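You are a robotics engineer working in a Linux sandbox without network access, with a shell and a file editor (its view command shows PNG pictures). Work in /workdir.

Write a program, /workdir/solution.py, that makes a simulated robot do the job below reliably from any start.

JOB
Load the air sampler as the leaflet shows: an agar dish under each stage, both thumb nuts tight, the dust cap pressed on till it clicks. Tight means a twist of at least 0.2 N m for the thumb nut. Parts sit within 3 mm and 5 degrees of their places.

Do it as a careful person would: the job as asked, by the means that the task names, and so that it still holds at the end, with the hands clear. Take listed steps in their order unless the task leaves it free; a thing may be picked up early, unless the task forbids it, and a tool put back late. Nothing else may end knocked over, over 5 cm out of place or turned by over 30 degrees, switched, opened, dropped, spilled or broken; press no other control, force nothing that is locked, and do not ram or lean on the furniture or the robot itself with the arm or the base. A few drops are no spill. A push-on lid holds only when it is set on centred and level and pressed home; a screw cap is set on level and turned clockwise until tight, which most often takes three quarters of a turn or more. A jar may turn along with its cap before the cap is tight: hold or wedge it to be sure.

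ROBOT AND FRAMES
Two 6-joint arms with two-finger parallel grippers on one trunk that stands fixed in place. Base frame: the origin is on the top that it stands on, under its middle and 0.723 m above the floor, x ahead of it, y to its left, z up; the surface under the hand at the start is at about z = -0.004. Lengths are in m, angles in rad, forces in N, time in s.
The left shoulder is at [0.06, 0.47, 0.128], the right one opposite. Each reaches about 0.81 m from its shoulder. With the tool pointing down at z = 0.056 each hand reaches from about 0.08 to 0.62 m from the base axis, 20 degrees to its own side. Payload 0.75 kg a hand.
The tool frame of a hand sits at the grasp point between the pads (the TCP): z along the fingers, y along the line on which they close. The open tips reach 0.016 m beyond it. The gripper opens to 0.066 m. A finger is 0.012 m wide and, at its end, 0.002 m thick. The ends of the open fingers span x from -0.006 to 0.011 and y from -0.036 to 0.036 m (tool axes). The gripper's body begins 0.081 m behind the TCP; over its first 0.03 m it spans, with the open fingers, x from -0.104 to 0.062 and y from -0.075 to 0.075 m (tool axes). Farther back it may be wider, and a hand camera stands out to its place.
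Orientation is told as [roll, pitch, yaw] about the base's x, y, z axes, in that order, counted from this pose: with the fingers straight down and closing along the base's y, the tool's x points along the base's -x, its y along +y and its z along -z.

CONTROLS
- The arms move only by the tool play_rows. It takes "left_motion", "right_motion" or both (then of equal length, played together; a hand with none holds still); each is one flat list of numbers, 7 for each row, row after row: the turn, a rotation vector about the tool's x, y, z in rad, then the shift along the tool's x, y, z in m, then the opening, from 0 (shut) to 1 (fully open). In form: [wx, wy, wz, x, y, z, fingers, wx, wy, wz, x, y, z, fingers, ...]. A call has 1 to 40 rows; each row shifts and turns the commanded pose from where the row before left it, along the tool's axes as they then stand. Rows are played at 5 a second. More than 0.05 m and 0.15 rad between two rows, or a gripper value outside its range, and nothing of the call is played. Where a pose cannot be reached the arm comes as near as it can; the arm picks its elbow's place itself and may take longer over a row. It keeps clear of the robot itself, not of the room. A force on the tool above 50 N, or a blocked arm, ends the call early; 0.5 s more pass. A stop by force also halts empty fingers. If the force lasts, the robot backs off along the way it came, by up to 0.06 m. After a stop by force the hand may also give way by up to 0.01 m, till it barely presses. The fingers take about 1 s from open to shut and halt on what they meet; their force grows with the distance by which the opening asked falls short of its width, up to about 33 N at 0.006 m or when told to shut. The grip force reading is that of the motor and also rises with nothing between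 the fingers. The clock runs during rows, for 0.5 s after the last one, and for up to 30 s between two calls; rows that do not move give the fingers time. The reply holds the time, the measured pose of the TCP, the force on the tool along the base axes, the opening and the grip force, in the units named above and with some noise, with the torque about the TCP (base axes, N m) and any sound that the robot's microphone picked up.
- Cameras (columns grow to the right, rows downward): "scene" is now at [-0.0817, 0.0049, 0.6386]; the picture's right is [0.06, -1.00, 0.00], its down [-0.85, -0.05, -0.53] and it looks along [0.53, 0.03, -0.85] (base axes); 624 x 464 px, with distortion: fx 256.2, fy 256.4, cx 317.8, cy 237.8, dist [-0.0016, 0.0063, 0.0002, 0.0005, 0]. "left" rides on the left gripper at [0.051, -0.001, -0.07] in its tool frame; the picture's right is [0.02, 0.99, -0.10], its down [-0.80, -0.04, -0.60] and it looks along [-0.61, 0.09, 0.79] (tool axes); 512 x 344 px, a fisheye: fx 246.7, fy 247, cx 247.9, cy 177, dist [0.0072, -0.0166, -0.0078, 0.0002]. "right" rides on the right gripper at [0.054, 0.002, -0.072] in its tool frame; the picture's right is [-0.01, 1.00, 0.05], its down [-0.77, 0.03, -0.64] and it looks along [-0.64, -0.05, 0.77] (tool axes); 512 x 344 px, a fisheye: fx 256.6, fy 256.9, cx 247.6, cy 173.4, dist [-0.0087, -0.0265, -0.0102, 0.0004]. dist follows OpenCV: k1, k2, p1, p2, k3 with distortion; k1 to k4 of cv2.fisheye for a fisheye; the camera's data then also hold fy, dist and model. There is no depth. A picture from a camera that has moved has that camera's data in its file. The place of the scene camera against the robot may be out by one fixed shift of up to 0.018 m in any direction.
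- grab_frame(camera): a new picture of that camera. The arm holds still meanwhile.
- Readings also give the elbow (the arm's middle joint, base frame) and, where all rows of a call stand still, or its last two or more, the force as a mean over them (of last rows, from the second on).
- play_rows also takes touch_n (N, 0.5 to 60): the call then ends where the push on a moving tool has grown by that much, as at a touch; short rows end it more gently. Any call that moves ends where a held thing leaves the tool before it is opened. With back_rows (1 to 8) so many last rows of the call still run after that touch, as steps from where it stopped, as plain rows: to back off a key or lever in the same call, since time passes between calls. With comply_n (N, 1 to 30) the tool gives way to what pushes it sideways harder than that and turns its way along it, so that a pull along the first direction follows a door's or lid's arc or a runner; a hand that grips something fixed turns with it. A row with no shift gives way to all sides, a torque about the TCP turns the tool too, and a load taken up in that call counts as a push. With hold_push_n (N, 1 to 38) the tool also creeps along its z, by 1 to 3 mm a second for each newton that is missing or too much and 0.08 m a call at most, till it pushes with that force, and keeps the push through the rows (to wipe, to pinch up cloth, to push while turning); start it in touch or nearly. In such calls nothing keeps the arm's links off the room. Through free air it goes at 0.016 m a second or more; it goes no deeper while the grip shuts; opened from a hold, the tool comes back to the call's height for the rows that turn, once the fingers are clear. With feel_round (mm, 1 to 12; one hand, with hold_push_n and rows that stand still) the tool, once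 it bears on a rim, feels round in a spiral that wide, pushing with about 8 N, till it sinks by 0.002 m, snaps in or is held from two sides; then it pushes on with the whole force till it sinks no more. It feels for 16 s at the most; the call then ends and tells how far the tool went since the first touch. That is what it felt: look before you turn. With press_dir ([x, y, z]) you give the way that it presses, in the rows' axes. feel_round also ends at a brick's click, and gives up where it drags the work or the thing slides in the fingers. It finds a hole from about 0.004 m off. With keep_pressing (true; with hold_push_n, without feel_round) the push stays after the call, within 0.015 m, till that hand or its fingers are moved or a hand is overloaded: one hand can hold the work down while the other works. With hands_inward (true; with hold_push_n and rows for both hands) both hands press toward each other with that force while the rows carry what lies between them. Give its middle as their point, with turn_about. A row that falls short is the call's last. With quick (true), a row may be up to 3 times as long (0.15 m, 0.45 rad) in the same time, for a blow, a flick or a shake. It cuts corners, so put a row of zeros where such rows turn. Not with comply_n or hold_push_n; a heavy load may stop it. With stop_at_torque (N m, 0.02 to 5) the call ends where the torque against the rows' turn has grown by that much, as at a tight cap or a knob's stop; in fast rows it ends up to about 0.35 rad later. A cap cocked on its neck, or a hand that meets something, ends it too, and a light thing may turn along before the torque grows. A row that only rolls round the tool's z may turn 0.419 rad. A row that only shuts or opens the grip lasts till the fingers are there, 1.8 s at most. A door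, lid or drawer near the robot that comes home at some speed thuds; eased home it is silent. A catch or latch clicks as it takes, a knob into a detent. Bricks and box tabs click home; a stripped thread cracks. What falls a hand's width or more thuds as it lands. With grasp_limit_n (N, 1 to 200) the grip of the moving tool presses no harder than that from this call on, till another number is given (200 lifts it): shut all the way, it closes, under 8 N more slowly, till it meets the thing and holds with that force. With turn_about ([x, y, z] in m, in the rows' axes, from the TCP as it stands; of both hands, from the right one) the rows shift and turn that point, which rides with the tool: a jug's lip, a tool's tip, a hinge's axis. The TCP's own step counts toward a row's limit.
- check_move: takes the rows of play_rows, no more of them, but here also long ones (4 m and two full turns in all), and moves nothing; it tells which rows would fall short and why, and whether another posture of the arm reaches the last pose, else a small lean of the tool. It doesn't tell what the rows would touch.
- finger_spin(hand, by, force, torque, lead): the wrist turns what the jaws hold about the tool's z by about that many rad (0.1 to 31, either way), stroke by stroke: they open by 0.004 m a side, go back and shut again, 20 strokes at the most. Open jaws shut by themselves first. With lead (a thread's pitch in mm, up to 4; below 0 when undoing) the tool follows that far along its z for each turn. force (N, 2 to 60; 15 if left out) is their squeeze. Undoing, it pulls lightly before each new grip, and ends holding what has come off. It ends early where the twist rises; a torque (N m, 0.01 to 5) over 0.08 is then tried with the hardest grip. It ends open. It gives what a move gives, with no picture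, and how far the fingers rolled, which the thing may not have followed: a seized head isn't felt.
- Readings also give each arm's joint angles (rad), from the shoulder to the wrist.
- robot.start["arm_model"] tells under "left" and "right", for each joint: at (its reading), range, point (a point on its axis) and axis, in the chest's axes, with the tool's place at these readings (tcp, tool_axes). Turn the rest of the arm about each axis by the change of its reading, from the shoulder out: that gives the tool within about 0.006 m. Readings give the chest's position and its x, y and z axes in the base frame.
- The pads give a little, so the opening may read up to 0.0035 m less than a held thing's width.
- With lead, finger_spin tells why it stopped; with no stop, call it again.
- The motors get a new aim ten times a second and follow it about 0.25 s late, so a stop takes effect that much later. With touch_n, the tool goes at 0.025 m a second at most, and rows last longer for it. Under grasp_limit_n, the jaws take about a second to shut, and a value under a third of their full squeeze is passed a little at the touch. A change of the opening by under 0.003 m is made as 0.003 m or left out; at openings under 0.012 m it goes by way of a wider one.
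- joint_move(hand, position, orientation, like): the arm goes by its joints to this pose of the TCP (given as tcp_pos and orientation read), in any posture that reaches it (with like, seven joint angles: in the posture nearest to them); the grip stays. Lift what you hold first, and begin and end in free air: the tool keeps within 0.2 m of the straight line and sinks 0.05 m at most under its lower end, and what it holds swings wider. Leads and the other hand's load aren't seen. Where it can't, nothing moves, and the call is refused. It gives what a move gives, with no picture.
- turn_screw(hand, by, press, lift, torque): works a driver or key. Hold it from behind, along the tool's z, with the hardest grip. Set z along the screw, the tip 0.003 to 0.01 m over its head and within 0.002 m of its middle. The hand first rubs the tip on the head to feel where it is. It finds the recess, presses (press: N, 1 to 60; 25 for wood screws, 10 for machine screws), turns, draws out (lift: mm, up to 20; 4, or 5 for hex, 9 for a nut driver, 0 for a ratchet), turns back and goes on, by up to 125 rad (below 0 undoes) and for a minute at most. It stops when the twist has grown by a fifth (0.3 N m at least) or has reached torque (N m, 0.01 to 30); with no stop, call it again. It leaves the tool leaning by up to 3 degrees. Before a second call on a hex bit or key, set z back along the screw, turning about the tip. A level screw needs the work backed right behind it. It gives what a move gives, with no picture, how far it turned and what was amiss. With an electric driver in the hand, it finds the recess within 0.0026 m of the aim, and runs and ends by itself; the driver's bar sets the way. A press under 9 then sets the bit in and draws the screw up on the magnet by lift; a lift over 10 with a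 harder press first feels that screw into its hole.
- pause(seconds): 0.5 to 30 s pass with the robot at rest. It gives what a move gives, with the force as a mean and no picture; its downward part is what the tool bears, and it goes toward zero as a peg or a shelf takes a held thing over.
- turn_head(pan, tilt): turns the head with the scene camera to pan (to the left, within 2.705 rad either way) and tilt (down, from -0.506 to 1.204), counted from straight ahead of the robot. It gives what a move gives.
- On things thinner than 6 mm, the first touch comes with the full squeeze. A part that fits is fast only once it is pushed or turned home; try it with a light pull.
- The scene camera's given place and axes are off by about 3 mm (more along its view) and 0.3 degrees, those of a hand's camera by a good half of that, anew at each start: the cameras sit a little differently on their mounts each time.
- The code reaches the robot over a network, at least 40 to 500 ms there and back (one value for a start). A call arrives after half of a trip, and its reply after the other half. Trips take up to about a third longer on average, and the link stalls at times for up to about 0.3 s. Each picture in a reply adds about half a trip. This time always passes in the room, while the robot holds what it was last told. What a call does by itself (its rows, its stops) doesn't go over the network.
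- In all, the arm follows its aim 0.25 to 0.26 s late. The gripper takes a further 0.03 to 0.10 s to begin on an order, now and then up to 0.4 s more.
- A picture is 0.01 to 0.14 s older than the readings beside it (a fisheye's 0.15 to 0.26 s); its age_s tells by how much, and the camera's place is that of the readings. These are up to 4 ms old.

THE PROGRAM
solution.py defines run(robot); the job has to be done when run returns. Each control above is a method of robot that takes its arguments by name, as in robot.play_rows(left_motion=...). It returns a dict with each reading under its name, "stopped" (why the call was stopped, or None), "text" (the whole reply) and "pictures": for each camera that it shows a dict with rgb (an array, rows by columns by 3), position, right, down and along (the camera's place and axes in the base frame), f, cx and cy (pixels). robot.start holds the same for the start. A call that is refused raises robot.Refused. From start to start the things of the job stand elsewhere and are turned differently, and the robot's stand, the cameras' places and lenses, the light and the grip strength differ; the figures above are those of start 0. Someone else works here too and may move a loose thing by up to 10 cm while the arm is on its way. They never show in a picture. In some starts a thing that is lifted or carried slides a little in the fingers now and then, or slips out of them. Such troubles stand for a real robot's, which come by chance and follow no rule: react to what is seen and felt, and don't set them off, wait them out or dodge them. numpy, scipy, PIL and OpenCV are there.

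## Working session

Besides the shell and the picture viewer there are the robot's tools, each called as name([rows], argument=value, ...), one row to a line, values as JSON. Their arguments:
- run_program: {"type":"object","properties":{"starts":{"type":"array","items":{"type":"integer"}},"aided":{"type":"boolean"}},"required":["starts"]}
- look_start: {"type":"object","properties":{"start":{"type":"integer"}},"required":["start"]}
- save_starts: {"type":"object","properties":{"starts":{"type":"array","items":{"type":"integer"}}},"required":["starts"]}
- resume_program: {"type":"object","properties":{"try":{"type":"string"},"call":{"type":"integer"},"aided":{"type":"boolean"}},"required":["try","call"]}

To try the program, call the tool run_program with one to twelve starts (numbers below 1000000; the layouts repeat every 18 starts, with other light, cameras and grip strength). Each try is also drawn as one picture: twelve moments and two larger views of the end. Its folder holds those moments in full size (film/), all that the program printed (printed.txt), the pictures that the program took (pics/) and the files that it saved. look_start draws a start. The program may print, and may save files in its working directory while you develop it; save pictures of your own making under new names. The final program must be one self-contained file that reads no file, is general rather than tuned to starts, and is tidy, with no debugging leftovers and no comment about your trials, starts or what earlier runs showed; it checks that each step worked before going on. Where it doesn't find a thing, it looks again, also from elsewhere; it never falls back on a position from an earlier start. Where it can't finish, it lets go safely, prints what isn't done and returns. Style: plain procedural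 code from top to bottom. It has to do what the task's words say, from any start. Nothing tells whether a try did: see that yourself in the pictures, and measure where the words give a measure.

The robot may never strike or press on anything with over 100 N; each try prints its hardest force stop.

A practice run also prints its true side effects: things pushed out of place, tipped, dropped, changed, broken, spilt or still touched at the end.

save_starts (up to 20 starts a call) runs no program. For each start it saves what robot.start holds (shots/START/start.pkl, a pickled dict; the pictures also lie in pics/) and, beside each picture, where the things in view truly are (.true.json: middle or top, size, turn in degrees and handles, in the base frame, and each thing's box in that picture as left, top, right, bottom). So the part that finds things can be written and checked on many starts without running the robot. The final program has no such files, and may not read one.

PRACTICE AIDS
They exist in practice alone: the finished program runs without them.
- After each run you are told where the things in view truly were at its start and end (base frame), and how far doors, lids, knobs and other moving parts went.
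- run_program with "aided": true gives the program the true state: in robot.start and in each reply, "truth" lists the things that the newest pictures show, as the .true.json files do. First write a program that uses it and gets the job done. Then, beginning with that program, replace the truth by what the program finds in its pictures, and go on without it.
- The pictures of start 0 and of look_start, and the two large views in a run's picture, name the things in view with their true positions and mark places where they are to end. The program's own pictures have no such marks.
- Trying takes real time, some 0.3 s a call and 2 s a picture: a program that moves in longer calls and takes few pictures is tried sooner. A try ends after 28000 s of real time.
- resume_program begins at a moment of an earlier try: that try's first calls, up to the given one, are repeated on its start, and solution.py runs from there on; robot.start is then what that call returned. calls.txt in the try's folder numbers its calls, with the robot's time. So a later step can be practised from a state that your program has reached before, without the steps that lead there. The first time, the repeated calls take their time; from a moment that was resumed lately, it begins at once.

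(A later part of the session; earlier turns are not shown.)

```bash
cd /workdir && cat dev/lg.py dev/tail.py && cat src/6_steps.py
```

```text
"""helpers for logs written by dev/tail.py"""
from off import *
import zlib, glob
def load_log(r):
    p=glob.glob(f'/workdir/runs/{r}*')[0] if '_' not in r else f'/workdir/runs/{r}'
    D=SimpleNamespace(**pickle.load(open(p+'/log.pkl','rb'))); D.by={e[0]:e for e in D.log}; D.path=p; return D
def restore(D,call,which='snaps'):
    vars(world).clear(); vars(world).update(pickle.loads(zlib.decompress(getattr(D,which)[call])))
def pic(D,call):
    (c,p),=D.by[call][3]['pictures'].items(); return c,dict(p,rgb=cv2.imdecode(p['rgb'],1))
def view_at(D,call):
    restore(D,call); return make_view(*pic(D,call))
def joints_of(reply,h):
    return inverse(world.arms[h],pose(reply[h+'_tcp_pos'],Rotation.from_euler('xyz',reply[h+'_orientation']).as_matrix()@FINGERS_DOWN))
def torques_of(reply,h):
    a=world.arms[h]; q=joints_of(reply,h); J=np.array([difference(forward(a,q+1e-6*e),forward(a,q))*1e6 for e in np.eye(6)])
    return J@np.r_[reply[h+'_contact_force'],reply[h+'_wrist_torque']]
# ---- development wrapper (not part of the final program) ----
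import pickle as _pickle, time as _time, traceback as _tb, zlib as _zlib, copy as _copy, os as _os
np.set_printoptions(precision=2, suppress=True, linewidth=200)
_D = SimpleNamespace(log=[], notes=[], calls=0, t=0, snaps={}, pics=0, checks={})
def note(*a):
    _D.notes.append(f'[{_D.calls} t{_D.t:.0f}] ' + ' '.join(f'{x:.2f}' if isinstance(x, (float, np.floating)) else str(x) for x in a))
def _snap():
    return _zlib.compress(_pickle.dumps({k: v for k, v in vars(world).items() if k != 'robot'}), 1)
class _Proxy:
    def __init__(s, r): s.r = r; s.start = r.start; s.Refused = r.Refused
    def __getattr__(s, n):
        def f(**k):
            try: r = getattr(s.r, n)(**k)
            except s.Refused as e:
                _D.calls += 1; note('REFUSED', n, e); raise
            _D.calls += 1; _D.t = r.get('t', _D.t); e = {a: b for a, b in r.items() if a != 'pictures' and (a != 'text' or n != 'play_rows' or len(k) > 1)}
            e['pictures'] = {c: dict(p, rgb=cv2.imencode('.png', p['rgb'])[1]) for c, p in (r.get('pictures') or {}).items()}
            if e['pictures']: _D.snaps[_D.calls] = _snap(); _D.pics += 1
            _D.log.append((_D.calls, n, {a: (len(b) // 7 if 'motion' in a else b) for a, b in k.items()}, e, {h: (a.aim, a.way) for h, a in world.arms.items()}))
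            odd = {a: b for a, b in r.items() if not a.startswith(('left_', 'right_', 'chest', 'head')) and a not in ('t', 'text', 'pictures', 'truth', 'taken', 'stops so far') and 'joints allow' not in a and b is not None}
            if odd and n != 'check_move': note('REPLY', n, str(odd)[:300])
            if 'truth' in r: _D.truth = r['truth']
            return r
        return f
_fit = fit
def fit(view, thing):
    m = _fit(view, thing)
    if m and (thing.base != 'table' or not convincing(m) or m.surprise > 3.5):
        note('   fit', view.camera, thing.kind, thing.base, 'q', m.quality, 's', m.surprise, 'n', len(m.pixels), m.change[:3] * 1e3, np.degrees(m.change[3:6]))
    return m
_nudge = nudge
def nudge(arm, goal, pivot, *o):
    a = difference(true_tool(arm) @ pivot, goal); _nudge(arm, goal, pivot, *o); b = difference(true_tool(arm) @ pivot, goal)
    note('      nudge', round(sum(o) * 1e3, 1), (b[:3] * 1e3).round(1), np.degrees(b[3:]).round(1), 'F', arm.force, 'bear', bearing(arm).round(1))
_print = print
def print(*a): note('PRINT', *a); _print(f'[{_D.calls}]', ' '.join(map(str, a))[:75])
_go_on = go_on
def go_on():
    _D.checks[_D.calls] = _snap(); note('STEP', world.failures, (world.to_do or [0])[0], 'cpu', _time.process_time())
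    if world.to_do and len(world.to_do) <= globals().get('_STOP', -1) or _D.calls > globals().get('_LIMIT', 1700): raise KeyboardInterrupt
    world.failures += globals().pop('_RETRY', 0)
    return _go_on()
_run = run
def run(robot):
    t0 = _time.time(); p = _Proxy(robot)
    try:
        if '_RESUME' in globals():
            import base64
            vars(world).update(_pickle.loads(_zlib.decompress(base64.b64decode(_RESUME[1])))); world.robot = p; _D.calls = _RESUME[0]
            globals().get('_experiment', work)()
        elif '_experiment' in globals(): set_up(p); _experiment()
        else: _run(p)
    except KeyboardInterrupt: pass
    except BaseException: _print(_tb.format_exc()[-700:])
    finally:
        open('notes.txt', 'w').write('\n'.join(_D.notes) + '\n'); _pickle.dump(vars(_D), open('log.pkl', 'wb'))
        _print('calls', _D.calls, 'pics', _D.pics, 't', _D.t, 'real', round(_time.time() - t0), 'cpu', round(_time.process_time()), 'left', len(world.to_do or []))
# ---------------------------------------------------------------------------------------------
# Looking around
# ---------------------------------------------------------------------------------------------

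def tool_turn(spin, pitch):
    """Fingers down and closing level; with a pitch they point away from their camera's side."""
    return about(2, spin) @ about(1, -pitch) @ FINGERS_DOWN


def picture(camera):
    return make_view(camera, world.robot.grab_frame(camera=camera)["pictures"][camera])


def measure_around(view, count, but=None):
    """Measure the nearest few things that stand in sight."""
    eye = camera_pose(view)[:3, 3]
    things = [thing for thing in known_things() if thing.base not in world.arms and thing is not but]
    for thing in sorted(things, key=lambda thing: norm(where(thing)[:3, 3] - eye) + (thing.kind == "cone")
                        - (thing.kind == "sampler")):
        if count and measure(view, thing):
            count -= 1


def look(arm, part):
    """Take a picture with a hand's camera, learn from it and tell whether the part is as expected."""
    view = picture(arm.name)
    if part.base == arm.name:
        found = measure(view, part)
        measure_around(view, 5)
    else:
        measure_around(view, 4, but=part)
        found = measure(view, part)
    return view, found


def look_from_head():
    """Look over the whole table: forget the parts that have gone, and find those that are missing."""
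    for arm in world.arms.values():
        park(arm)
    views = []
    for pan in (0.0, 0.5, -0.5):
        pan, tilt = world.random.normal([pan, 0.95], 0.02).tolist()
        take_readings(world.robot.turn_head(pan=pan, tilt=tilt))
        views.append(picture("scene"))
    for part in world.parts:
        if part.base == "table" and not any(convincing(fit(view, part)) for view in views):
            note("gone", part.kind)
            forget(part)
    for view in views:
        measure_around(view, 8)
        search(view, 0.15)
    return views


def is_free(arm, tool):
    joints = joints_for(arm, tool)
    return slack(joints) > 0.05 and min(clearance(arm, joints[None], hand_balls(FULL_OPENING), obstacles())) > 0.03


def look_from_hand(arm, tool):
    arm.grip = 1.0
    go_to(arm, tool)
    view = picture(arm.name)
    put(world.fingers, arm.name, pose(), np.full(6, 1e-4))
    measure(view, world.fingers)
    measure_around(view, 12)
    search(view, 0.3)
    return view


def look_at(spot, arms=None, ways=None):
    """Look at a spot with a hand's camera, along the first of these ways that is free, or any."""
    if ways is None:
        spins, slants = world.random.uniform([0, 0.25], [2 * np.pi, 0.95], (200, 2)).T
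        ways = about(2, spins) @ about(1, slants) @ -UP
    for way in ways:
        turn = tool_turn(heading(way), min(np.arccos(-way[2]) - 0.65, 0.3))
        for arm in world.random.permutation(arms or list(world.arms.values())):
            tool = pose(spot - way * world.random.uniform(0.2, 0.35) - turn @ arm.bracket[:3, 3], turn)
            if is_free(arm, tool):
                return look_from_hand(arm, tool)


def look_on_seat(part, seat):
    """See whether a part that was at the stack has stayed there; it has to show in two of three views."""
    if not part.base:
        if norm((part.last_place - seat_pose(seat)[:3, 3])[:2]) > 0.06:
            return
        put(part, "sampler", pose(np.array(seat) * MM), spread_of(6 * MM, 3 * MM, 0.1, 0.05))
    views = (look_at(seat_pose(seat)[:3, 3]) for _ in range(3))
    if sum(convincing(view and fit(view, part)) for view in views) < 2 or too_deep(part, seat):
        part.base = None
    else:
        note("stayed", part.kind, (inv(seat_pose(seat)) @ where(part))[:3, 3] * 1000, np.degrees(lean(where(part))))
        settle(part, seat)


def look_for(part):
    """Look where a part last was, until two pictures agree on how it lies."""
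    for _ in range(5):
        view = look_at(where(part)[:3, 3] if part.base else part.last_place * [1, 1, 0])
        match = view and part.base and fit(view, part)
        if convincing(match):
            return
        if match:
            forget(part)
        if view:
            search(view, 0.08, fallen=True)


def look_closely(kind):
    """Look for missing parts with the hands: where they last were, and for one kind all over."""
    for part in world.parts:
        if not part.base and part.last_place is not None:
            look_for(part)
    for y, x in product((0.15, -0.15, 0.45, -0.45), (0.18, 0.45)):
        view = not loose_parts(kind) and look_at(np.array([x, y, 0]))
        if view:
            search(view, 0.08, fallen=True)


def loose_parts(kind):
    return [part for part in world.parts if part.kind == kind and part.base and not part.seat]


def size_up(middle, radius):
    """Look past the tall clutter around a place onto the table, to learn how far it truly reaches."""
    for flat in [False, True, True] * 4:
        tall = world.lumps[(norm(world.lumps[:, :2] - middle, axis=1) < radius) & (world.lumps[:, 2] > 0.1)]
        for spot in sorted(world.random.permutation(tall)[:8], key=lambda point: -point[2] * flat):
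            ways = unit(world.random.uniform([0, -0.35, 0], [0.5, 0.35, 0], (30, 3)) - spot)
            view = look_at(spot, ways=ways[np.argsort(-ways[:, 2])] if flat else None)
            if view:
                keep_clear_of(carve(view, world.lumps))
                break


def take_stock():
    """Find the sampler, its parts and what else stands about, calibrate the arms, read the leaflet."""
    ahead, left, right = look_from_head()
    world.leaflet = find_leaflet(ahead)
    if not world.sampler.base or world.leaflet is None:
        raise Setback("the sampler or its leaflet was not found")
    sides = [find_clutter(view) for view in (left, right)]
    keep_clear_of(np.vstack([find_clutter(ahead), sides[0][sides[0][:, 1] > 0.45], sides[1][sides[1][:, 1] < -0.45]]))
    order = read_leaflet(ahead)
    for arm, (x, y, spin) in product(world.arms.values(), ((0.26, 0.14, 0.0), (0.17, 0.14, 1.3), (0.24, 0.24, -0.9))):
        tool = pose([x, -arm.side * y, 0.3], tool_turn(arm.side * spin, 0.0))
        if is_free(arm, tool):
            look_from_hand(arm, tool)
        else:
            look_at(where(world.sampler)[:3, 3], [arm])
    size_up([0.2, 0], 0.5)
    return order


# ---------------------------------------------------------------------------------------------
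# Picking up and setting down
# ---------------------------------------------------------------------------------------------

HOVER = 0.04
AWKWARD = -3.2
PITCHES = np.radians([0, 7, 14, 21, 28, 35, 42, 48, -10, -20])
BAR_SEAT = (0, 0, 179.3)

# These parts stand proud at first and are then screwed or pressed down.
PROUD = ("nut", "cap")


def grasp_of(kind):
    """How a part is held: its width there, its top and the fingertips' height over its foot, the force."""
    if kind in STAGES:
        by_collar = 60 * scale()[0] > FULL_OPENING - 2 * MM
        width, top, tips, force = (53.5, 24, 20.3, 30) if by_collar else (60, 24, 6, 25)
    else:
        width, top, tips, force = {"dish": (47, 13, 9, 14), "cone": (18, 63, 41, 30), "bar": (31.5, 12, 2, 200),
                                   "nut": (26, 14, 4, 30), "cap": (24.5, 16, 5, 20)}[kind]
    return SimpleNamespace(width=width * scale()[0], top=top * scale()[2], tips=tips * scale()[2], force=force,
                           entry={"bar": 28, "cap": 12, "nut": 7.5}.get(kind, 5) * scale()[2])


def new_plan(kind, arm, pitch, shift=0.0, margin=0.02):
    return SimpleNamespace(kind=kind, arm=arm, pitch=pitch, shift=shift,
                           opening=min(grasp_of(kind).width + margin, FULL_OPENING))


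def grasp_pose(plan, place, spin):
    """The tool's pose for a part at a place; slanted fingers take it with their lowest corners."""
    turn = tool_turn(spin, plan.pitch)
    tips = [plan.shift + 4 * MM * np.clip(plan.pitch / 0.3, -1, 1), 0,
            grasp_of(plan.kind).tips + 5 * MM * abs(np.sin(plan.pitch))]
    tilt = unit(np.array([-place[1, 2], place[0, 2], 0])) * lean(place)
    return from_vector([*place[:3, 3], *tilt]) @ pose(about(2, spin) @ tips - turn @ FINGERTIP, turn)


def best_spin(plan, place, hover, cylinders):
    """The merit of the best way to turn the hand for a part at a place, and that turn."""
    arm = plan.arm
    spins = heading(place[:, 1]) + np.array([0, np.pi]) if plan.kind == "bar" else np.arange(36) * np.pi / 18
    balls = hand_balls(plan.opening)
    options = [(-np.inf, 0.0)]
    for spin in spins:
        tool = grasp_pose(plan, place, spin)
        joints = np.array([inverse(arm, raised(tool, height)) for height in (0, hover)])
        room = slack(joints - world.state[arm.offsets] - world.state[arm.sag] * weight_torques(arm, joints[1]))
        gap, over_table = np.ravel(clearance(arm, joints[:1], balls, cylinders)) if room > 0.01 else (-1, -1)
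        # The balls and cylinders are a little too wide, so a slight overlap will do as a last resort.
        if min(gap, over_table) > -2.5 * MM:
            options.append((-0.012 / min(max(gap, (gap + 4 * MM) / 5), 0.025) - 0.03 / (min(room, 0.4) + 0.04)
                            - 0.05 * abs(joints[0, 5]) - 3 * abs(tool[2, 1]), spin))
    return max(options)


def plan_transfer(part, start, end, cylinders):
    """The best arm, grip and turns of the hand for taking a part from one place to another, if any."""
    beside = cylinders[norm(cylinders[:, :2] - end[:2, 3], axis=1) > 5 * MM]
    shifts = [0, -0.025, 0.025, -0.05, 0.05] if part.kind == "bar" else [0]
    choices = list(product(world.arms.values(), PITCHES, shifts))
    in_hand = part.base in world.arms and np.allclose(start, where(part))
    plans = []
    for margin, drawback in ((0.02, 0.0), (0.009, 1.0)):
        for choice in [(part.plan.arm, part.plan.pitch, part.plan.shift)] if in_hand else choices:
            plan = new_plan(part.kind, *choice, margin)
            plan.merit, plan.spin_to = best_spin(plan, end, grasp_of(part.kind).entry + 0.022, beside)
            if plan.merit > -np.inf and not in_hand:
                merit, plan.spin_from = best_spin(plan, start, HOVER + 0.015,
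                                                  beside if part.base == "sampler" else cylinders)
                plan.merit += merit - 2 * (plan.pitch - 0.08) ** 2 - 250 * plan.shift ** 2 - drawback
< truncated lines 303-445 >
...), entry + 9 * MM)))
            held = check_hold(arm, part)
        if lean(where(part)) > 0.06:
            raise Setback(f"the {name_of(part.kind)} has turned in the fingers")
        aside = about(2, 2.4 * attempt)[:, 0] * 0.5 * np.sqrt(max(attempt - 1, 0))
        aside += stack_offset() * {"bar": 0.1, "cap": 1, "nut": 0}.get(part.kind, 0.8)
        goal = aligned(part, seat_pose(seat + aside), where(part)[:3, :3])
        lower(arm, raised(goal, entry + 2 * MM), held)
        centre(arm, goal, held, 0.5 * MM)
        height = lower(arm, raised(goal, -MM), held) - MM
        jog_stack()
        note("seat height", part.kind, attempt, height * 1000, "aside", aside, "held", held[:3, 3] * 1e3)
        if height < (min(2.2 + 0.6 * attempt, 4.5) + 1.5 * (part.kind in PROUD)) * MM:
            return
        come_down(arm, holding_pose(part, raised(goal, entry + 9 * MM)))
    raise Setback(f"the {name_of(part.kind)} does not go onto its seat")


def too_deep(part, seat):
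    """An outline that puts a part well under its seat belongs to something else."""
    return (where(part) - seat_pose(seat))[2, 3] < (-11 if part.kind == "nut" else -5.5) * MM


def settle(part, seat):
    """If a part on the sampler lies flat on its seat, take it as seated and say so."""
    local, proud = inv(seat_pose(seat)) @ where(part), part.kind in PROUD
    high, wide = (7, 4.5) if proud else (2.8 + 0.2 * min(world.failures, 6), 3)
    if max(local[2, 3], -1.5 * MM) + lean(local) * 25 * MM < high * MM and norm(local[:2, 3]) < wide * MM:
        part.seat = seat
        level = aligned(part, pose((seat + local[:3, 3] * [1, 1, proud] / scale()) * MM), local[:3, :3])
        put(part, "sampler", level, spread_of((1.2 if proud else 0.5) * MM, 0.6 * MM, 0.002, 0.005))
    return part.seat == seat


def stack(part, plan, seat):
    """Put a held part on its seat, let go and see that it lies there."""
    arm, world.offered = plan.arm, part
    insert(part, plan, seat)
    centre(arm, aligned(part, seat_pose(seat), where(part)[:3, :3]), inv(true_tool(arm)) @ where(part), MM)
    let_go(arm, part, "sampler")
    if not look(arm, part)[1] or too_deep(part, seat):
        note("seated", False, (inv(seat_pose(seat)) @ where(part))[:3, 3] * 1000, np.degrees(lean(where(part))))
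        lose(part, "is not on its seat")
    note("seated", True, (inv(seat_pose(seat)) @ where(part))[:3, 3] * 1000, np.degrees(lean(where(part))))
    if not settle(part, seat):
        raise Setback(f"the {name_of(part.kind)} sits askew")


def with_stack(cylinders, seat):
    """The obstacles as they will be once the sampler is loaded up to a seat."""
    solids = [(0, 30, min(seat[2], 165)), (0, 15, min(seat[2] + 27, STUD_TOP))]
    solids += [(y, 15, NUT_DOWN) for y in range(-80, 81, 20) if seat[2] > BAR_SEAT[2]]
    return np.vstack([cylinders] + [np.float32(np.insert(seat_pose((0, y, top))[:3, 3], 2, radius * scale()[0]))
                                    for y, radius, top in solids])


def ease_of_picking(part, cylinders):
    plan = plan_transfer(part, where(part), where(part), cylinders)
    return 0 if part.base in world.arms else plan.merit if plan else -np.inf


def pass_on(part, seat):
    """Set a part down on a free spot from which it can be taken to its seat."""
    cylinders = obstacles(but=[part])
    later = with_stack(cylinders, seat)
    length = 0.085 * (part.kind == "bar")
    shoulders = np.array([arm.shoulder for arm in world.arms.values()])
    shoulders = [shoulders[norm(shoulders - place[:3, 3], axis=1).argmin()] for place in (where(part), seat_pose(seat))]
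    spots = [pose([x, y, table_height()], about(2, spin))
             for x, y in product(np.arange(0.1, 0.42, 0.025), np.arange(-0.35, 0.36, 0.025))
             for spin in np.arange(4 if length else 1) * np.pi / 4]

    def room(spot):
        line = carry(spot, np.linspace([0, -length, 0], [0, length, 0], 7))[:, None, :2]
        gaps = norm(later[:, :2] - line, axis=2) - later[:, 2] - 0.2 * np.minimum(later[:, 3], 0.2)
        return min(gaps.min(), 0.07) - 0.2 * max(0.42, *norm(spot[:3, 3] - shoulders, axis=1))

    options, ease = [], ease_of_picking(part, cylinders)
    for tried, spot in enumerate(sorted(spots, key=room, reverse=True)[:150] if ease > -np.inf else []):
        onward = plan_transfer(part, spot, seat_pose(seat), later)
        plan = onward and plan_transfer(part, where(part), spot, cylinders)
        if plan:
            options.append((plan.merit + onward.merit - ease / 2, plan, spot))
        if sum(merit > -4 - tried / 50 for merit, _, _ in options) >= 3:
            break
    if not options:
        raise Setback(f"the {name_of(part.kind)} is out of reach")
    _, plan, spot = max(options, key=lambda option: option[0] + 30 * room(option[2]))

    def place_now():
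        return raised(spot, table_height() - spot[2, 3])

    if not load(plan.arm):
        pick_up(part, plan)
    bring_over(part, place_now, 15 * MM)
    goal = aligned(part, raised(place_now(), -4 * MM), where(part)[:3, :3])
    lower(plan.arm, goal, inv(true_tool(plan.arm)) @ where(part))
    let_go(plan.arm, part, "table")


def propped(part):
    return where(part)[2, 3] > table_height() + 5 * MM


def fetch(kind, seat):
    """Pick up a loose part of a kind with a hand that can take it to its seat."""
    for passed_on in (False, True):
        loose = sorted(loose_parts(kind), key=lambda part: norm((where(part) - seat_pose(seat))[:3, 3]) - propped(part))
        if not loose:
            raise Setback(f"no {name_of(kind)} was found")
        eases = []
        for part in loose:
            cylinders = obstacles(but=[part])
            plan = plan_transfer(part, where(part), seat_pose(seat), cylinders)
            eases.append(ease_of_picking(part, cylinders))
            if plan and (passed_on or plan.merit > min(AWKWARD, eases[-1] / 2 - 2.1)):
                pick_up(part, plan)
                return part, plan
            if part.base == "sampler" or propped(part) and eases[-1] > -np.inf:
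                break
        pass_on(loose[np.argmax(eases)], seat)
    raise Setback(f"the {name_of(kind)} cannot be brought to its place")


def make_room():
    """Move away the parts that will be hard to pick up beside the stack when their turn comes."""
    for kind, seat in dict(reversed(world.to_do)).items():
        for part in loose_parts(kind):
            if kind != world.to_do[0][0] and norm((where(part) - where(world.sampler))[:2, 3]) < 0.18:
                cylinders = obstacles(but=[part])
                later = ease_of_picking(part, with_stack(cylinders, seat))
                note("room", kind, later, ease_of_picking(part, cylinders)) if len(world.to_do) == 17 else 0
                if later < -2.6 and ease_of_picking(part, cylinders) > later + 0.8:
                    pass_on(part, seat)


# ---------------------------------------------------------------------------------------------
# The thumb nuts and the dust cap
# ---------------------------------------------------------------------------------------------

ARC_STEP = 0.12
NUT_START, NUT_DOWN, NEARLY_DOWN = 199.0, 191.3, 4.2
TIGHT = 0.2


def plan_strokes(nut):
    """The arm, the pitch and the clockwise arc of the hand that suit a nut best."""
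    cylinders, spins, plans = obstacles(but=[nut]), -ARC_STEP * np.arange(105), []
    for arm, pitch in product(world.arms.values(), PITCHES):
        plan = new_plan("nut", arm, pitch)
        low, high = (path_round(nut, plan, spins, height) for height in (0, 0.016))
        truly = np.array([inverse(arm, grasp_pose(plan, where(nut), spin)) for spin in spins])
        free = ((clearance(arm, truly, hand_balls(plan.opening), cylinders)[0] > 3 * MM)
                & (abs(np.gradient(low, axis=0)).max(1) < 0.35)
                & [slack(pair) > 0.03 for pair in np.stack([low, high], 1)])
        plan.arc = max(np.split(spins, np.flatnonzero(~free)), key=len)[1:]
        plans.append(plan)
    best = max(plans, key=lambda plan: len(plan.arc) * np.exp(-1.5 * abs(plan.pitch)))
    if len(best.arc) < 5:
        raise Setback("there is no room to turn the nut")
    return best


def path_round(nut, plan, spins, heights):
    place = where(nut)
    return np.array([joints_for(plan.arm, raised(grasp_pose(plan, place, spin), height))
                     for spin, height in np.broadcast(spins, heights)])


def thread_left(arm, nut):
    """See how high a nut still is over the bar, in nominal mm."""
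    loosen(nut.index[:3], [0.2 * MM, 0.2 * MM, 1.2 * MM])
    look(arm, nut)
    return world.state[nut.index[2]] / MM - NUT_DOWN


def is_tight(twists):
    """The readings are rough, so they have to pass the mark clearly or often."""
    return np.maximum(np.array(twists) - TIGHT, 0).sum() > 0.2


def tighten(nut):
    """Run a nut down stroke by stroke, and go on in small steps until it resists hard enough."""
    plan = plan_strokes(nut)
    arm, reached, twists = plan.arm, len(plan.arc) // 2, []
    note("strokes", arm.name, np.degrees(plan.pitch), len(plan.arc))
    arm.grip = plan.opening / FULL_OPENING
    go_to(arm, raised(grasp_pose(plan, where(nut), plan.arc[reached]), 0.03))
    for _ in range(round(11 * 2 * np.pi / np.ptp(plan.arc))):
        back = [*plan.arc[reached::-1], plan.arc[0]]
        follow(arm, path_round(nut, plan, back, [0.016] * (len(back) - 1) + [0.008]))
        nearly_down = thread_left(arm, nut) < NEARLY_DOWN
        if nearly_down and is_tight(twists):
            break
        twists = twists if nearly_down else []
        lower(arm, raised(grasp_pose(plan, where(nut), plan.arc[0]), MM) @ TIPS, TIPS, stride=5 * MM, press=10)
        set_grip(arm, 0, grasp_limit_n=200)
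        check_grip(arm, nut)
        aims = aims_along(arm, path_round(nut, plan, plan.arc[1:], MM))
        reached, count = 0, 4 if nearly_down else len(aims)
        while reached < len(aims) and not is_tight(twists):
            play(arm, aims[reached:reached + count])
            twists.append(arm.twist)
            reached, count = reached + count, 1 if arm.twist > 0.6 * TIGHT else count
        note("stroke", world.state[nut.index[:3]] / MM, np.array(twists[-20:]), "off", (true_tool(arm) @ TIPS - where(nut))[:3, 3] * 1e3)
        set_grip(arm, plan.opening)
    glide(arm, raised(true_tool(arm), HOVER))
    if not nearly_down:
        nut.seat = world.offered = None
        raise Setback("the nut has not run down")
    if not is_tight(twists):
        print(f"a nut is down, but the fingers slip on it at about {max(twists, default=0):.2f} N m")


def clicked():
    return "snap" in world.heard or "click" in world.heard


def press_home(cap):
    """Press on the cap with the shut fingertips, harder and harder, until it clicks."""
    plan = plan_transfer(cap, where(cap), where(cap), obstacles(but=[cap]))
    if not plan:
        raise Setback("there is no room to press the cap")
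    arm = plan.arm

    def top():
        return pose(where(cap)[:3, 3] + UP * grasp_of("cap").top, tool_turn(plan.spin_to, plan.pitch))

    go_to(arm, raised(top(), 0.02) @ inv(TIPS))
    if not look(arm, cap)[1]:
        lose(cap, "is not on its seat")
    set_grip(arm, 0, grasp_limit_n=200)
    come_down(arm, raised(top(), 0.01) @ inv(TIPS))
    centre(arm, top(), TIPS, MM)
    lower(arm, raised(top(), -3 * MM), TIPS)
    for force in (10, 17, 24, 31, 38):
        if not clicked():
            play(arm, [], still=10, hold_push_n=force, press_dir=(-UP @ true_tool(arm)[:3, :3]).tolist())
            note("pressed", force, arm.force, (true_tool(arm) @ TIPS - top())[:3, 3] * 1e3)
    glide(arm, raised(true_tool(arm), 0.06))
    synchronise(arm, arm.joints)
    set_grip(arm, FULL_OPENING)
    if not clicked():
        raise Setback("the cap has not clicked")


# ---------------------------------------------------------------------------------------------
# The job
# ---------------------------------------------------------------------------------------------

def steps(order):
    """What has to go onto which seat, in nominal mm on the sampler."""
    result = []
    for level, stage in enumerate(order):
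        floor = HUB_TOP + level * STAGE_STEP
        result += [("dish", (0, 0, floor + 0.5)), (stage, (0, 0, floor))]
    return result + [("cone", (0, 0, HUB_TOP + 6 * STAGE_STEP)), ("bar", BAR_SEAT), ("nut", (0, POST_Y, NUT_START)),
                     ("nut", (0, -POST_Y, NUT_START)), ("cap", (0, 0, 197.5))]


def on_seat(seat):
    return next((part for part in world.parts if part.seat == seat), None)


def do_step(kind, seat):
    part = on_seat(seat)
    if not part:
        part, plan = fetch(kind, seat)
        stack(part, plan, seat)
    if kind == "nut":
        tighten(part)
    if kind == "cap" and not clicked():
        press_home(part)


def withdraw():
    """After a setback: open the empty hands, draw them up, and set down what is still held."""
    for arm in world.arms.values():
        if load(arm) and not grips(arm, load(arm)):
            forget(load(arm))
        if not load(arm) and not parked(arm):
            set_grip(arm, arm.opening + 0.012)
        if true_tool(arm)[2, 3] < 0.28:
            glide(arm, raised(true_tool(arm), HOVER))
        if load(arm):
            pass_on(load(arm), BAR_SEAT if holds(arm, "bar") else world.to_do[0][1])


def go_on():
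    """Do the next step of the job; after a setback, first find out how things stand."""
    if world.failures:
        withdraw()
    if world.to_do is None:
        world.to_do, world.failures = steps(take_stock()), 0
    kind, seat = world.to_do[0]
    if world.offered and not world.offered.seat and world.offered.base != "table":
        look_on_seat(world.offered, seat)
    if world.failures and not on_seat(seat):
        look_from_head()
    if not on_seat(seat) and (world.failures or not loose_parts(kind)):
        look_closely(kind)
    if world.failures in (3, 5) and loose_parts(kind):
        size_up(where(loose_parts(kind)[0])[:2, 3], 0.35)
    if world.failures < 3:
        make_room()
    do_step(kind, seat)
    world.to_do, world.failures, world.mistakes, world.offered = world.to_do[1:], 0, [], None
    for arm in world.arms.values():
        arm.wariness = 0.0


def leave():
    if world.failures:
        withdraw()
    for arm in world.arms.values():
        park(arm)


def try_to(action):
    try:
        action()
    except (Setback, world.robot.Refused, np.linalg.LinAlgError) as setback:
        print("setback:", setback)
        world.failures += 1
        return False
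    return True


def work():
    while world.to_do != [] and world.failures < 10:
        try_to(go_on)
    any(try_to(leave) for _ in range(3))


def run(robot):
    set_up(robot)
    work()
    if world.to_do is None:
        print("not done: the whole job")
    elif world.to_do:
        print("not done:", ", ".join(name_of(kind) for kind, _ in world.to_do))
    else:
        print("the sampler is loaded")
```

```bash
cd /workdir && sed -n 218,372p src/6_steps.py
```

```text
    choices = list(product(world.arms.values(), PITCHES, shifts))
    in_hand = part.base in world.arms and np.allclose(start, where(part))
    plans = []
    for margin, drawback in ((0.02, 0.0), (0.009, 1.0)):
        for choice in [(part.plan.arm, part.plan.pitch, part.plan.shift)] if in_hand else choices:
            plan = new_plan(part.kind, *choice, margin)
            plan.merit, plan.spin_to = best_spin(plan, end, grasp_of(part.kind).entry + 0.022, beside)
            if plan.merit > -np.inf and not in_hand:
                merit, plan.spin_from = best_spin(plan, start, HOVER + 0.015,
                                                  beside if part.base == "sampler" else cylinders)
                plan.merit += merit - 2 * (plan.pitch - 0.08) ** 2 - 250 * plan.shift ** 2 - drawback
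            if plan.merit > -np.inf:
                plans.append(plan)
        if any(plan.merit > AWKWARD for plan in plans):
            break
    return max(plans, key=lambda plan: plan.merit, default=None)


def lose(part, why):
    forget(part)
    raise Setback(f"the {name_of(part.kind)} {why}")


def name_of(kind):
    return kind + " stage" if kind in STAGES else kind


def pick_up(part, plan):
    arm, grasp = plan.arm, grasp_of(part.kind)

    def target():
        spin = plan.spin_from
        if part.kind == "bar":
            spin += (heading(where(part)[:, 1]) - spin + np.pi / 2) % np.pi - np.pi / 2
        return grasp_pose(plan, where(part), spin)

    def locate(across, spin):
        loosen(part.index, spread_of(across, 0, 0, spin))
        if not look(arm, part)[1]:
            world.mistakes.append((part.kind, where(part)[:3, 3]))
            lose(part, "is not where it was")

    note("plan", part.kind, plan.arm.name, np.degrees([plan.pitch, plan.spin_from, plan.spin_to]), plan.merit, plan.shift * 1e3)
    part.plan, arm.grip = plan, plan.opening / FULL_OPENING
    go_to(arm, raised(target(), HOVER + 0.015))
    locate(4 * MM, 0.03)
    above = grasp.top - grasp.tips
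    come_down(arm, raised(target(), above + 10 * MM))
    locate(MM, 0.005)
    lower(arm, raised(target(), above + 2 * MM) @ TIPS, TIPS, stride=5 * MM)
    centre(arm, target() @ TIPS, TIPS, (plan.opening - grasp.width) / 8)
    height = lower(arm, target() @ TIPS, TIPS, stride=5 * MM, press=8)
    note("grasp height", 1000 * height)
    if height > max(above / 2, 4.5 * MM):
        raise Setback(f"the fingers do not get round the {name_of(part.kind)}")
    set_grip(arm, 0, grasp_limit_n=grasp.force)
    held = inv(true_tool(arm)) @ where(part)
    held[1, 3] = 0
    put(part, arm.name, held, [1.5 * MM, 0.5 * MM, 1.2 * MM, 0.015, 0.04, 0.015])
    check_grip(arm, part)
    glide(arm, raised(true_tool(arm), HOVER))
    check_grip(arm, part)


def grips(arm, part):
    return abs(arm.opening + 1.5 * MM - grasp_of(part.kind).width) < 8 * MM


def check_grip(arm, part):
    if not grips(arm, part):
        lose(part, "is not in the fingers")


def check_hold(arm, part):
    """Make sure that the part is still in the fingers, and see how it sits there."""
    check_grip(arm, part)
    loosen(part.index, [0.7 * MM, 0.1 * MM, 0.7 * MM, 0.003, 0.02, 0.003])
    view, found = look(arm, part)
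    doubt = world.doubt.copy()
    for slide in (3 * MM, 7 * MM):
        if not found:
            loosen(part.index, [slide, 0.5 * MM, slide, 0.02, 0.12, 0.02])
            found = measure(view, part)
    world.doubt = world.doubt if found else doubt
    return inv(true_tool(arm)) @ where(part)


def seat_pose(seat):
    return where(world.sampler) @ pose(np.array(seat) * scale())


def aligned(part, place, turn):
    """The pose at a place that the part can take with the least change from a turn."""
    relative = place[:3, :3].T @ turn
    spin = np.arctan2(relative[1, 0] - relative[0, 1], relative[0, 0] + relative[1, 1])
    return place @ pose(turn=about(2, np.pi * round(spin / np.pi) if part.kind == "bar" else spin))


def holding_pose(part, place):
    """The tool's pose for a held part at a place, with the part as nearly level as there is room for."""
    arm = part.plan.arm
    held = inv(true_tool(arm)) @ where(part)
    planned = pose(place[:3, 3], tool_turn(part.plan.spin_to, part.plan.pitch) @ held[:3, :3])
    righting = difference(aligned(part, place, planned[:3, :3]), planned)
    tools = [displaced(planned, part_way * righting) @ inv(held) for part_way in np.linspace(1, 0, 9)]
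    balls, cylinders = hand_balls(arm.opening), obstacles()
    gaps = np.minimum(*clearance(arm, np.array([inverse(arm, tool) for tool in tools]), balls, cylinders))
    return next((tool for tool, gap in zip(tools, gaps)
                 if gap > min(gaps[-1] - 3 * MM, 10 * MM) and slack(joints_for(arm, tool)) > 0), tools[-1])


def bring_over(part, place_now, height):
    """Carry a held part to a height over its place."""
    arm = part.plan.arm
    go_to(arm, raised(holding_pose(part, raised(place_now(), height)), 0.013))
    check_hold(arm, part)
    come_down(arm, holding_pose(part, raised(place_now(), height)))


def let_go(arm, part, base):
    place = where(part)
    set_grip(arm, arm.opening + 0.012)
    if base == "sampler":
        local = inv(where(world.sampler)) @ place
        put(part, base, pose(local[:3, 3] * MM / scale(), local[:3, :3]), spread_of(MM, 2 * MM, 0.04, 0.01))
    else:
        put(part, base, aligned(world.sampler, pose(place[:3, 3] * [1, 1, 0]), place[:3, :3]),
            spread_of(2 * MM, 0.1 * MM, 0.001, 0.03))
    glide(arm, raised(true_tool(arm), HOVER), pace=5 * MM)


def stack_offset():
    """How far the top of the stack stands off the sampler's axis, in nominal mm."""
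    stacked = [part for part in world.parts if part.seat and part.kind in STAGES + ["cone"]]
    top = max(stacked, key=lambda part: part.seat[2], default=None)
    return world.state[top.index[:3]] * [1, 1, 0] / MM if top else np.zeros(3)


def jog_stack():
    """The stages have some play, so each touch may have shifted them."""
    for part in world.parts:
        if part.seat:
            loosen(part.index[:2], 0.6 * MM)


def insert(part, plan, seat):
    """Lower a held part onto its seat; where it catches, lift it and try a little to the side."""
    arm, entry = plan.arm, grasp_of(part.kind).entry
    bring_over(part, lambda: seat_pose(seat), entry + 9 * MM)
    world.heard = ""
    for attempt in range(10):
        held = check_hold(arm, part)
        if lean(where(part)) > 0.04:
            come_down(arm, holding_pose(part, raised(seat_pose(seat), entry + 9 * MM)))
            held = check_hold(arm, part)
```

```bash
cd /workdir && cat src/4_find.py
```

```text
# ---------------------------------------------------------------------------------------------
# Finding things on the table
# ---------------------------------------------------------------------------------------------

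CELL = 2.5 * MM
TABLE_GRID = np.stack(np.meshgrid(np.arange(-0.12, 0.8, CELL), np.arange(-0.8, 0.8, CELL), 0.0,
                                  indexing="ij"), -1)[:, :, 0].astype(np.float32)


def laid_flat(view, image, height):
    """An image as seen from straight above, true to scale at a height over the table."""
    level = round(height / (4 * MM))
    if level not in view.levels:
        seen = inv(camera_pose(view)) @ pose(UP * (table_height() + level * 4 * MM))
        view.levels[level] = project(view, carry(seen, TABLE_GRID)).astype(np.float32)
    return sample(image, view.levels[level])


def share(image, stencil):
    return cv2.filter2D(image, -1, np.float32(stencil) / stencil.sum())


def unexplained(view, with_slabs=False):
    """The pixels that show neither a finger, nor the leaflet, nor a known thing (if asked, but a slab)."""
    bodies = [carry(where(thing), np.vstack(solid_edges(solid, UP, 4.0))[:, :3] * scale())
              for thing in known_things() for solid in SHAPES[thing.kind] if not (with_slabs and solid.square)]
    if world.leaflet is not None:
        bodies.append(on_leaflet(np.linspace(0, 1, 12), np.linspace(0, 1, 12)).reshape(-1, 3))
    spare = view.free.copy()
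    for points in (carry(inv(camera_pose(view)), body) for body in bodies):
        if (points[:, 2] > 0.01).any():
            hull = cv2.convexHull(np.int32(project(view, points[points[:, 2] > 0.01]).round().clip(-9999, 9999)))
            cv2.fillConvexPoly(spare, hull, 0)
            cv2.polylines(spare, [hull], True, 0, 2)
    return spare


def plan_view(kind, spin):
    """The stencil and the height of each telling paint of a thing, as seen from above."""
    solids = [solid for solid in SHAPES[kind] if solid.paint not in ("rod", "clear")]
    half = int(max(np.hypot(solid.a, solid.b) for solid in solids) * scale()[0] / CELL) + 10
    cells = np.moveaxis(np.mgrid[-half:half + 1, -half:half + 1, :1], 0, -1).reshape(-1, 3)
    eye = 1e5 * UP
    ways = unit(cells * CELL / scale() @ about(2, spin) - eye)
    hits = np.array([first_hit(solid, eye, ways) for solid in solids]).reshape(-1, 2 * half + 1, 2 * half + 1)
    paints = np.where(np.isfinite(hits.min(0)), np.array([s.paint for s in solids])[hits.argmin(0)], "")
    return [(paint, paints == paint, (eye[2] - hits.min(0)[paints == paint].mean()) * scale()[2])
            for paint in dict.fromkeys(solid.paint for solid in solids) if (paints == paint).sum() > 12]


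def candidates(view, kind, count, fallen):
    """The poses on the table at which the picture's colours go best with a kind of thing."""
    spare = unexplained(view)
    table = laid_flat(view, likeness(view, "table") * spare, 0)
    ground = laid_flat(view, spare if kind == "bar" else spare * (1 - likeness(view, "black")), 0)
    spins = np.arange(-np.pi / 2, np.pi / 2, np.pi / 24) if SHAPES[kind][0].square else [0.0]
    flats, scores, spare = {}, [], unexplained(view, with_slabs=True) if fallen else spare
    for spin in spins:
        areas = plan_view(kind, spin)
        gap = cv2.distanceTransform(1 - np.uint8(sum(stencil for _, stencil, _ in areas)), cv2.DIST_L2, 3)
        around = (gap > 3.5) & (gap < 9)
        score = np.minimum((share(table, around) + 0.04 * fallen) / (share(ground, around) + 0.05), 1) ** 2
        for paint, stencil, height in areas:
            if paint not in flats:
                flats[paint] = cv2.dilate(laid_flat(view, likeness(view, paint) * spare, height), None)
            score = score * share(flats[paint], stencil)
        scores.append(score)
    best = cv2.GaussianBlur(np.max(scores, axis=0), (0, 0), 0.8)
    rows, columns = np.nonzero((best >= cv2.dilate(best, np.ones((15, 15)))) & (best > 0.05))
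    order = np.argsort(-best[rows, columns])[:count]
    return [(best[i, j], pose(TABLE_GRID[i, j], about(2, spins[np.argmax([s[i, j] for s in scores])])))
            for i, j in zip(rows[order], columns[order])]


def hue_of(view, stage):
    ring = carry(where(stage), circle_edge(0, STAGE_STEP, 28, 2)[:, :3] * scale())
    pixels = project(view, carry(inv(camera_pose(view)), ring))[None].round()
    hue, saturation, _ = sample(view.hsv, pixels)[0].T
    weights = sample(likeness(view, stage.kind), pixels)[0] * saturation ** 2 + 1e-9
    return np.average((hue + 180) % 360 - 180, weights=weights)


def fit_flat(view, thing, place):
    put(thing, "table", place, spread_of(5 * MM, 0.1 * MM, 0.001, 0.06))
    return fit(view, thing)


def fit_fallen(view, part, place):
    """Fit a part that may have come to lie on something else, or to lean on it."""
    toward_eye = camera_pose(view)[:3, 3] - raised(place, table_height())[:3, 3]
    tilts = [np.zeros(3), *0.35 * about(2, np.arange(6) * np.pi / 3)[..., 0]]
    lies = [displaced(place, [*toward_eye * height / toward_eye[2], *tilt])
            for height, tilt in product((0.01, 0.028), tilts)]

    def fit_from(lie):
        put(part, "table", lie, spread_of(7 * MM, 6 * MM, 0.12, 0.08))
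        return fit(view, part)

    def merit(lie):
        match = fit_from(lie)
        return match.quality - 0.005 * match.surprise ** 2 if match else 0

    best = max(lies, key=merit)
    return fit_from(best if merit(best) > max(merit(place) + 0.04, 0.68) else place)


def search(view, least, fallen=False):
    """Look all over a picture for the things whose place is not known."""
    for kind in ["sampler"] + STAGES + ["dish", "bar", "cap", "nut", "cone"]:
        missing = [thing for thing in [world.sampler] + world.parts if thing.kind == kind and not thing.base]
        for score, place in candidates(view, kind, len(missing) + 3, fallen) if missing else []:
            mistakes = sum(kind == other and norm(place[:2, 3] - at[:2]) < 0.012 for other, at in world.mistakes)
            if missing and score > least and mistakes < (4 if fallen else 1):
                match = (fit_fallen if fallen else fit_flat)(view, missing[0], place)
                if convincing(match):
                    loosen(missing[0].index[:2], 0.1)
                    believe(match)
                    missing[0].hue = hue_of(view, missing[0]) if kind in ("red", "orange") else None
                    note("found", kind, view.camera, score, match.quality, where(missing[0])[:3, 3] * 1e3, np.degrees(lean(where(missing[0]))))
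                    missing.pop(0)
                else:
                    missing[0].base = None
    # The light shifts all hues alike, so red and orange are told apart by comparing the two.
    alike = sorted((part for part in world.parts if part.hue is not None), key=lambda part: part.hue)
    if len(alike) == 2:
        for part, kind in zip(alike, ("red", "orange")):
            part.kind, part.hue = kind, None


def corners_of(patch):
    """Where the four longest sides of a patch of pixels meet, clockwise from top left."""
    hull = cv2.convertPointsToHomogeneous(cv2.approxPolyDP(cv2.convexHull(patch), 1.5, True))[:, 0].astype(float)
    sides = np.cross(hull, np.roll(hull, 1, axis=0))
    sides = sides[np.sort(np.argsort(norm(sides[:, :2], axis=1))[-4:])]
    corners = cv2.convertPointsFromHomogeneous(np.cross(sides, np.roll(sides, 1, axis=0)))[:, 0].clip(0, 700)
    return np.float32(corners[(corners @ [[-1, 1, 1, -1], [-1, -1, 1, 1]]).argmax(0)])


def find_leaflet(view):
    """The corners of the leaflet, clockwise from top left: a pale rectangle that stands on the table."""
    camera, sheets = camera_pose(view), []
    paleness = view.hsv[..., 2] * (1 - view.hsv[..., 1]) ** 2
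    warmth = cv2.morphologyEx(np.float32(view.lens["rgb"])[..., 0] / 190, cv2.MORPH_CLOSE, np.ones((5, 5)))
    for image, least in product((paleness, warmth), np.arange(0.6, 1.3, 0.05)):
        for contour in cv2.findContours(np.uint8(image > least), cv2.RETR_EXTERNAL, cv2.CHAIN_APPROX_NONE)[0]:
            if cv2.contourArea(contour) > 5000:
                filled = cv2.drawContours(np.uint8(0 * image), [contour], 0, 1, -1)
                inside = np.argwhere(cv2.morphologyEx(filled, cv2.MORPH_OPEN, np.ones((7, 7))))[:, ::-1]
                pixels = corners_of(inside)
                ways = rays(view, pixels) @ camera[:3, :3].T
                ways[:3] *= (np.linalg.pinv(ways[:3].T * [1, -1, 1]) @ ways[3])[:, None]
                corners = camera[:3, 3] + ways * (table_height() - camera[2, 3]) / ways[2:, 2].mean()
                across, upward = corners[2] - corners[3], corners[0] - corners[3]
                flaw = (abs(unit(across)[2]) + abs(unit(across) @ unit(upward))
                        + abs(cv2.contourArea(pixels) / len(inside) - 1))
                if flaw < 0.2 and 0.3 < norm(across) < 0.6 and unit(upward)[2] > 0.6:
                    sheets.append((np.log(len(inside)) - flaw, corners))
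    whole = [corners for merit, corners in sheets if merit > max(other for other, _ in sheets) - 0.08]
    return np.median(whole, axis=0) if whole else None


def on_leaflet(across, down):
    """A grid of points on the leaflet, at these fractions of its width and height."""
    top_left, top_right, _, foot_left = world.leaflet
    return top_left + across[:, None] * (top_right - top_left) + down[:, None, None] * (foot_left - top_left)


def read_leaflet(view):
    """The stages from the bottom up, by the hue of the one that each of panels 2 to 7 adds."""
    def colours(across, down):
        pixels = project(view, carry(inv(camera_pose(view)), on_leaflet(across, down)))
        return np.float32(sample(view.lens["rgb"], pixels)).reshape(-1, 3)

    span = np.linspace(-0.05, 0.05, 15)
    paper = np.percentile(colours(0.5 + 9 * span, 0.5 + 9 * span), 70, axis=0)
    hues = []
    for row, column in (divmod(panel, 5) for panel in range(1, 7)):
        patch = colours(0.114 + 0.193 * column + span, 0.26 + 0.29 * row + span) / paper
        tint = np.average(patch, axis=0, weights=(np.ptp(patch, axis=1) / (patch.max(1) + 0.1)) ** 4 + 1e-9)
        hues.append((cv2.cvtColor(np.float32([[tint]]), cv2.COLOR_RGB2HSV)[0, 0, 0] + 45) % 360 - 45)
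    order = [STAGES[sum(other > hue for other in hues)] for hue in hues]
    if not all(PAINTS[stage][0] - 20 < hue < PAINTS[stage][1] + 20 for stage, hue in zip(order, hues)):
        raise Setback("the leaflet cannot be read")
    return order


def clear_pixels(view):
    """The pixels that show the bare table or a known thing, and all those that the table spans."""
    smooth = cv2.GaussianBlur(view.colours, (0, 0), 1.2)
    edgy = norm(cv2.morphologyEx(smooth, cv2.MORPH_GRADIENT, np.ones((3, 3))), axis=2) > 0.04 * smooth[..., 0]
    known = cv2.dilate(view.free - unexplained(view), np.ones((9, 9))) > 0
    plain = cv2.erode(np.uint8((likeness(view, "table") > 0.3) & ~edgy | known & (view.camera == "scene")), None)
    _, regions, stats, _ = cv2.connectedComponentsWithStats(plain, connectivity=4)
    areas = np.append(0, stats[1:, cv2.CC_STAT_AREA])
    tones = np.column_stack([np.bincount(regions.ravel(), plane.ravel()) / np.maximum(areas, 1)
                             for plane in cv2.split(view.hsv)])
    # Through a clear thing the table looks paler, so a cut-off patch has to match the widest one well.
    alike = (abs(tones - tones[areas.argmax()]) < [3, 0.04, 0.15]).all(1) & (view.camera != "scene")
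    bare = np.uint8((alike | (areas == areas.max())) & (areas > 30))[regions]
    table = 0 * bare
    if view.camera == "scene":
        table = cv2.erode(cv2.fillConvexPoly(table, cv2.convexHull(cv2.findNonZero(bare)), 1), np.ones((5, 5)))
        sheet = np.int32(project(view, carry(inv(camera_pose(view)), world.leaflet)))
        cv2.polylines(cv2.fillConvexPoly(bare, sheet, 1), [sheet], True, 1, 9)
    return cv2.erode(cv2.dilate(bare, np.ones((9, 9))), np.ones((5, 5))) * view.free, table


def carve(view, points):
    """Drop those points of the clutter that a picture shows to be air, and all that would then float."""
    pixels = project(view, carry(inv(camera_pose(view)), points))
    columns, rows = np.int32(pixels.round()).clip(0, np.array(view.free.shape[::-1]) - 1).T
    points = points[clear_pixels(view)[0][rows, columns] < 0.5]
    cells = np.int32(((points - points.min(0, initial=1)) / [6 * CELL, 6 * CELL, 0.01]).round())
    filled = np.zeros(cells.max(0, initial=0) + 1)
    filled[tuple(cells.T)] = 1
    lumps = label(filled)[0][tuple(cells.T)]
    return points[np.isin(lumps, lumps[points[:, 2] < 0.08])]


def find_clutter(view):
    """Points that fill whatever else stands on the table, and some of the room behind it."""
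    clear, table = clear_pixels(view)
    grid = TABLE_GRID[::6, ::6]
    feet, heights = grid.reshape(-1, 3) + UP * table_height(), np.arange(0, 0.395, 0.01)
    points = feet[:, None] + heights[:, None] * UP
    camera = camera_pose(view)
    columns = project(view, carry(inv(camera), points))
    tops = 0.01 * np.cumprod(sample(clear, columns) < 0.5, axis=1).sum(1)
    nearer = project(view, carry(inv(camera), feet + 0.105 * unit((camera[:3, 3] - feet) * [1, 1, 0])))
    robot = cv2.dilate(likeness(view, "black"), np.ones((9, 9)))
    stands = ((tops > 0.085) & (sample(table, columns)[:, 0] > 0) & (sample(clear, nearer[None])[0] > 0.5)
              & ((sample(robot, columns)[:, :6].mean(1) < 0.5) | (feet[:, 0] > 0.24))
              & (norm(feet[:, :2], axis=1) > 0.1) & (norm(abs(feet - [0.06, 0, 0])[:, :2] - [0, 0.47], axis=1) > 0.145))
    with_overhang = cv2.dilate((tops * stands).reshape(grid.shape[:2]), None).reshape(-1, 1)
    return carve(view, points[heights < with_overhang - 0.005])


def keep_clear_of(lumps):
    """Cover the leaflet and the points of the clutter with upright cylinders (x, y, radius, top)."""
    sheet = on_leaflet(np.linspace(0, 1, 22), np.linspace(0, 1, 20)).reshape(-1, 3)
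    tops = {(x, y): z for x, y, z in sorted(lumps.tolist())}
    world.lumps = lumps
    world.clutter = ([(x + 0.01, y, 0.016, z) for x, y, z in sheet]
                     + [(x, y, 0.007, z) for (x, y), z in tops.items() if z > 0.05])
```

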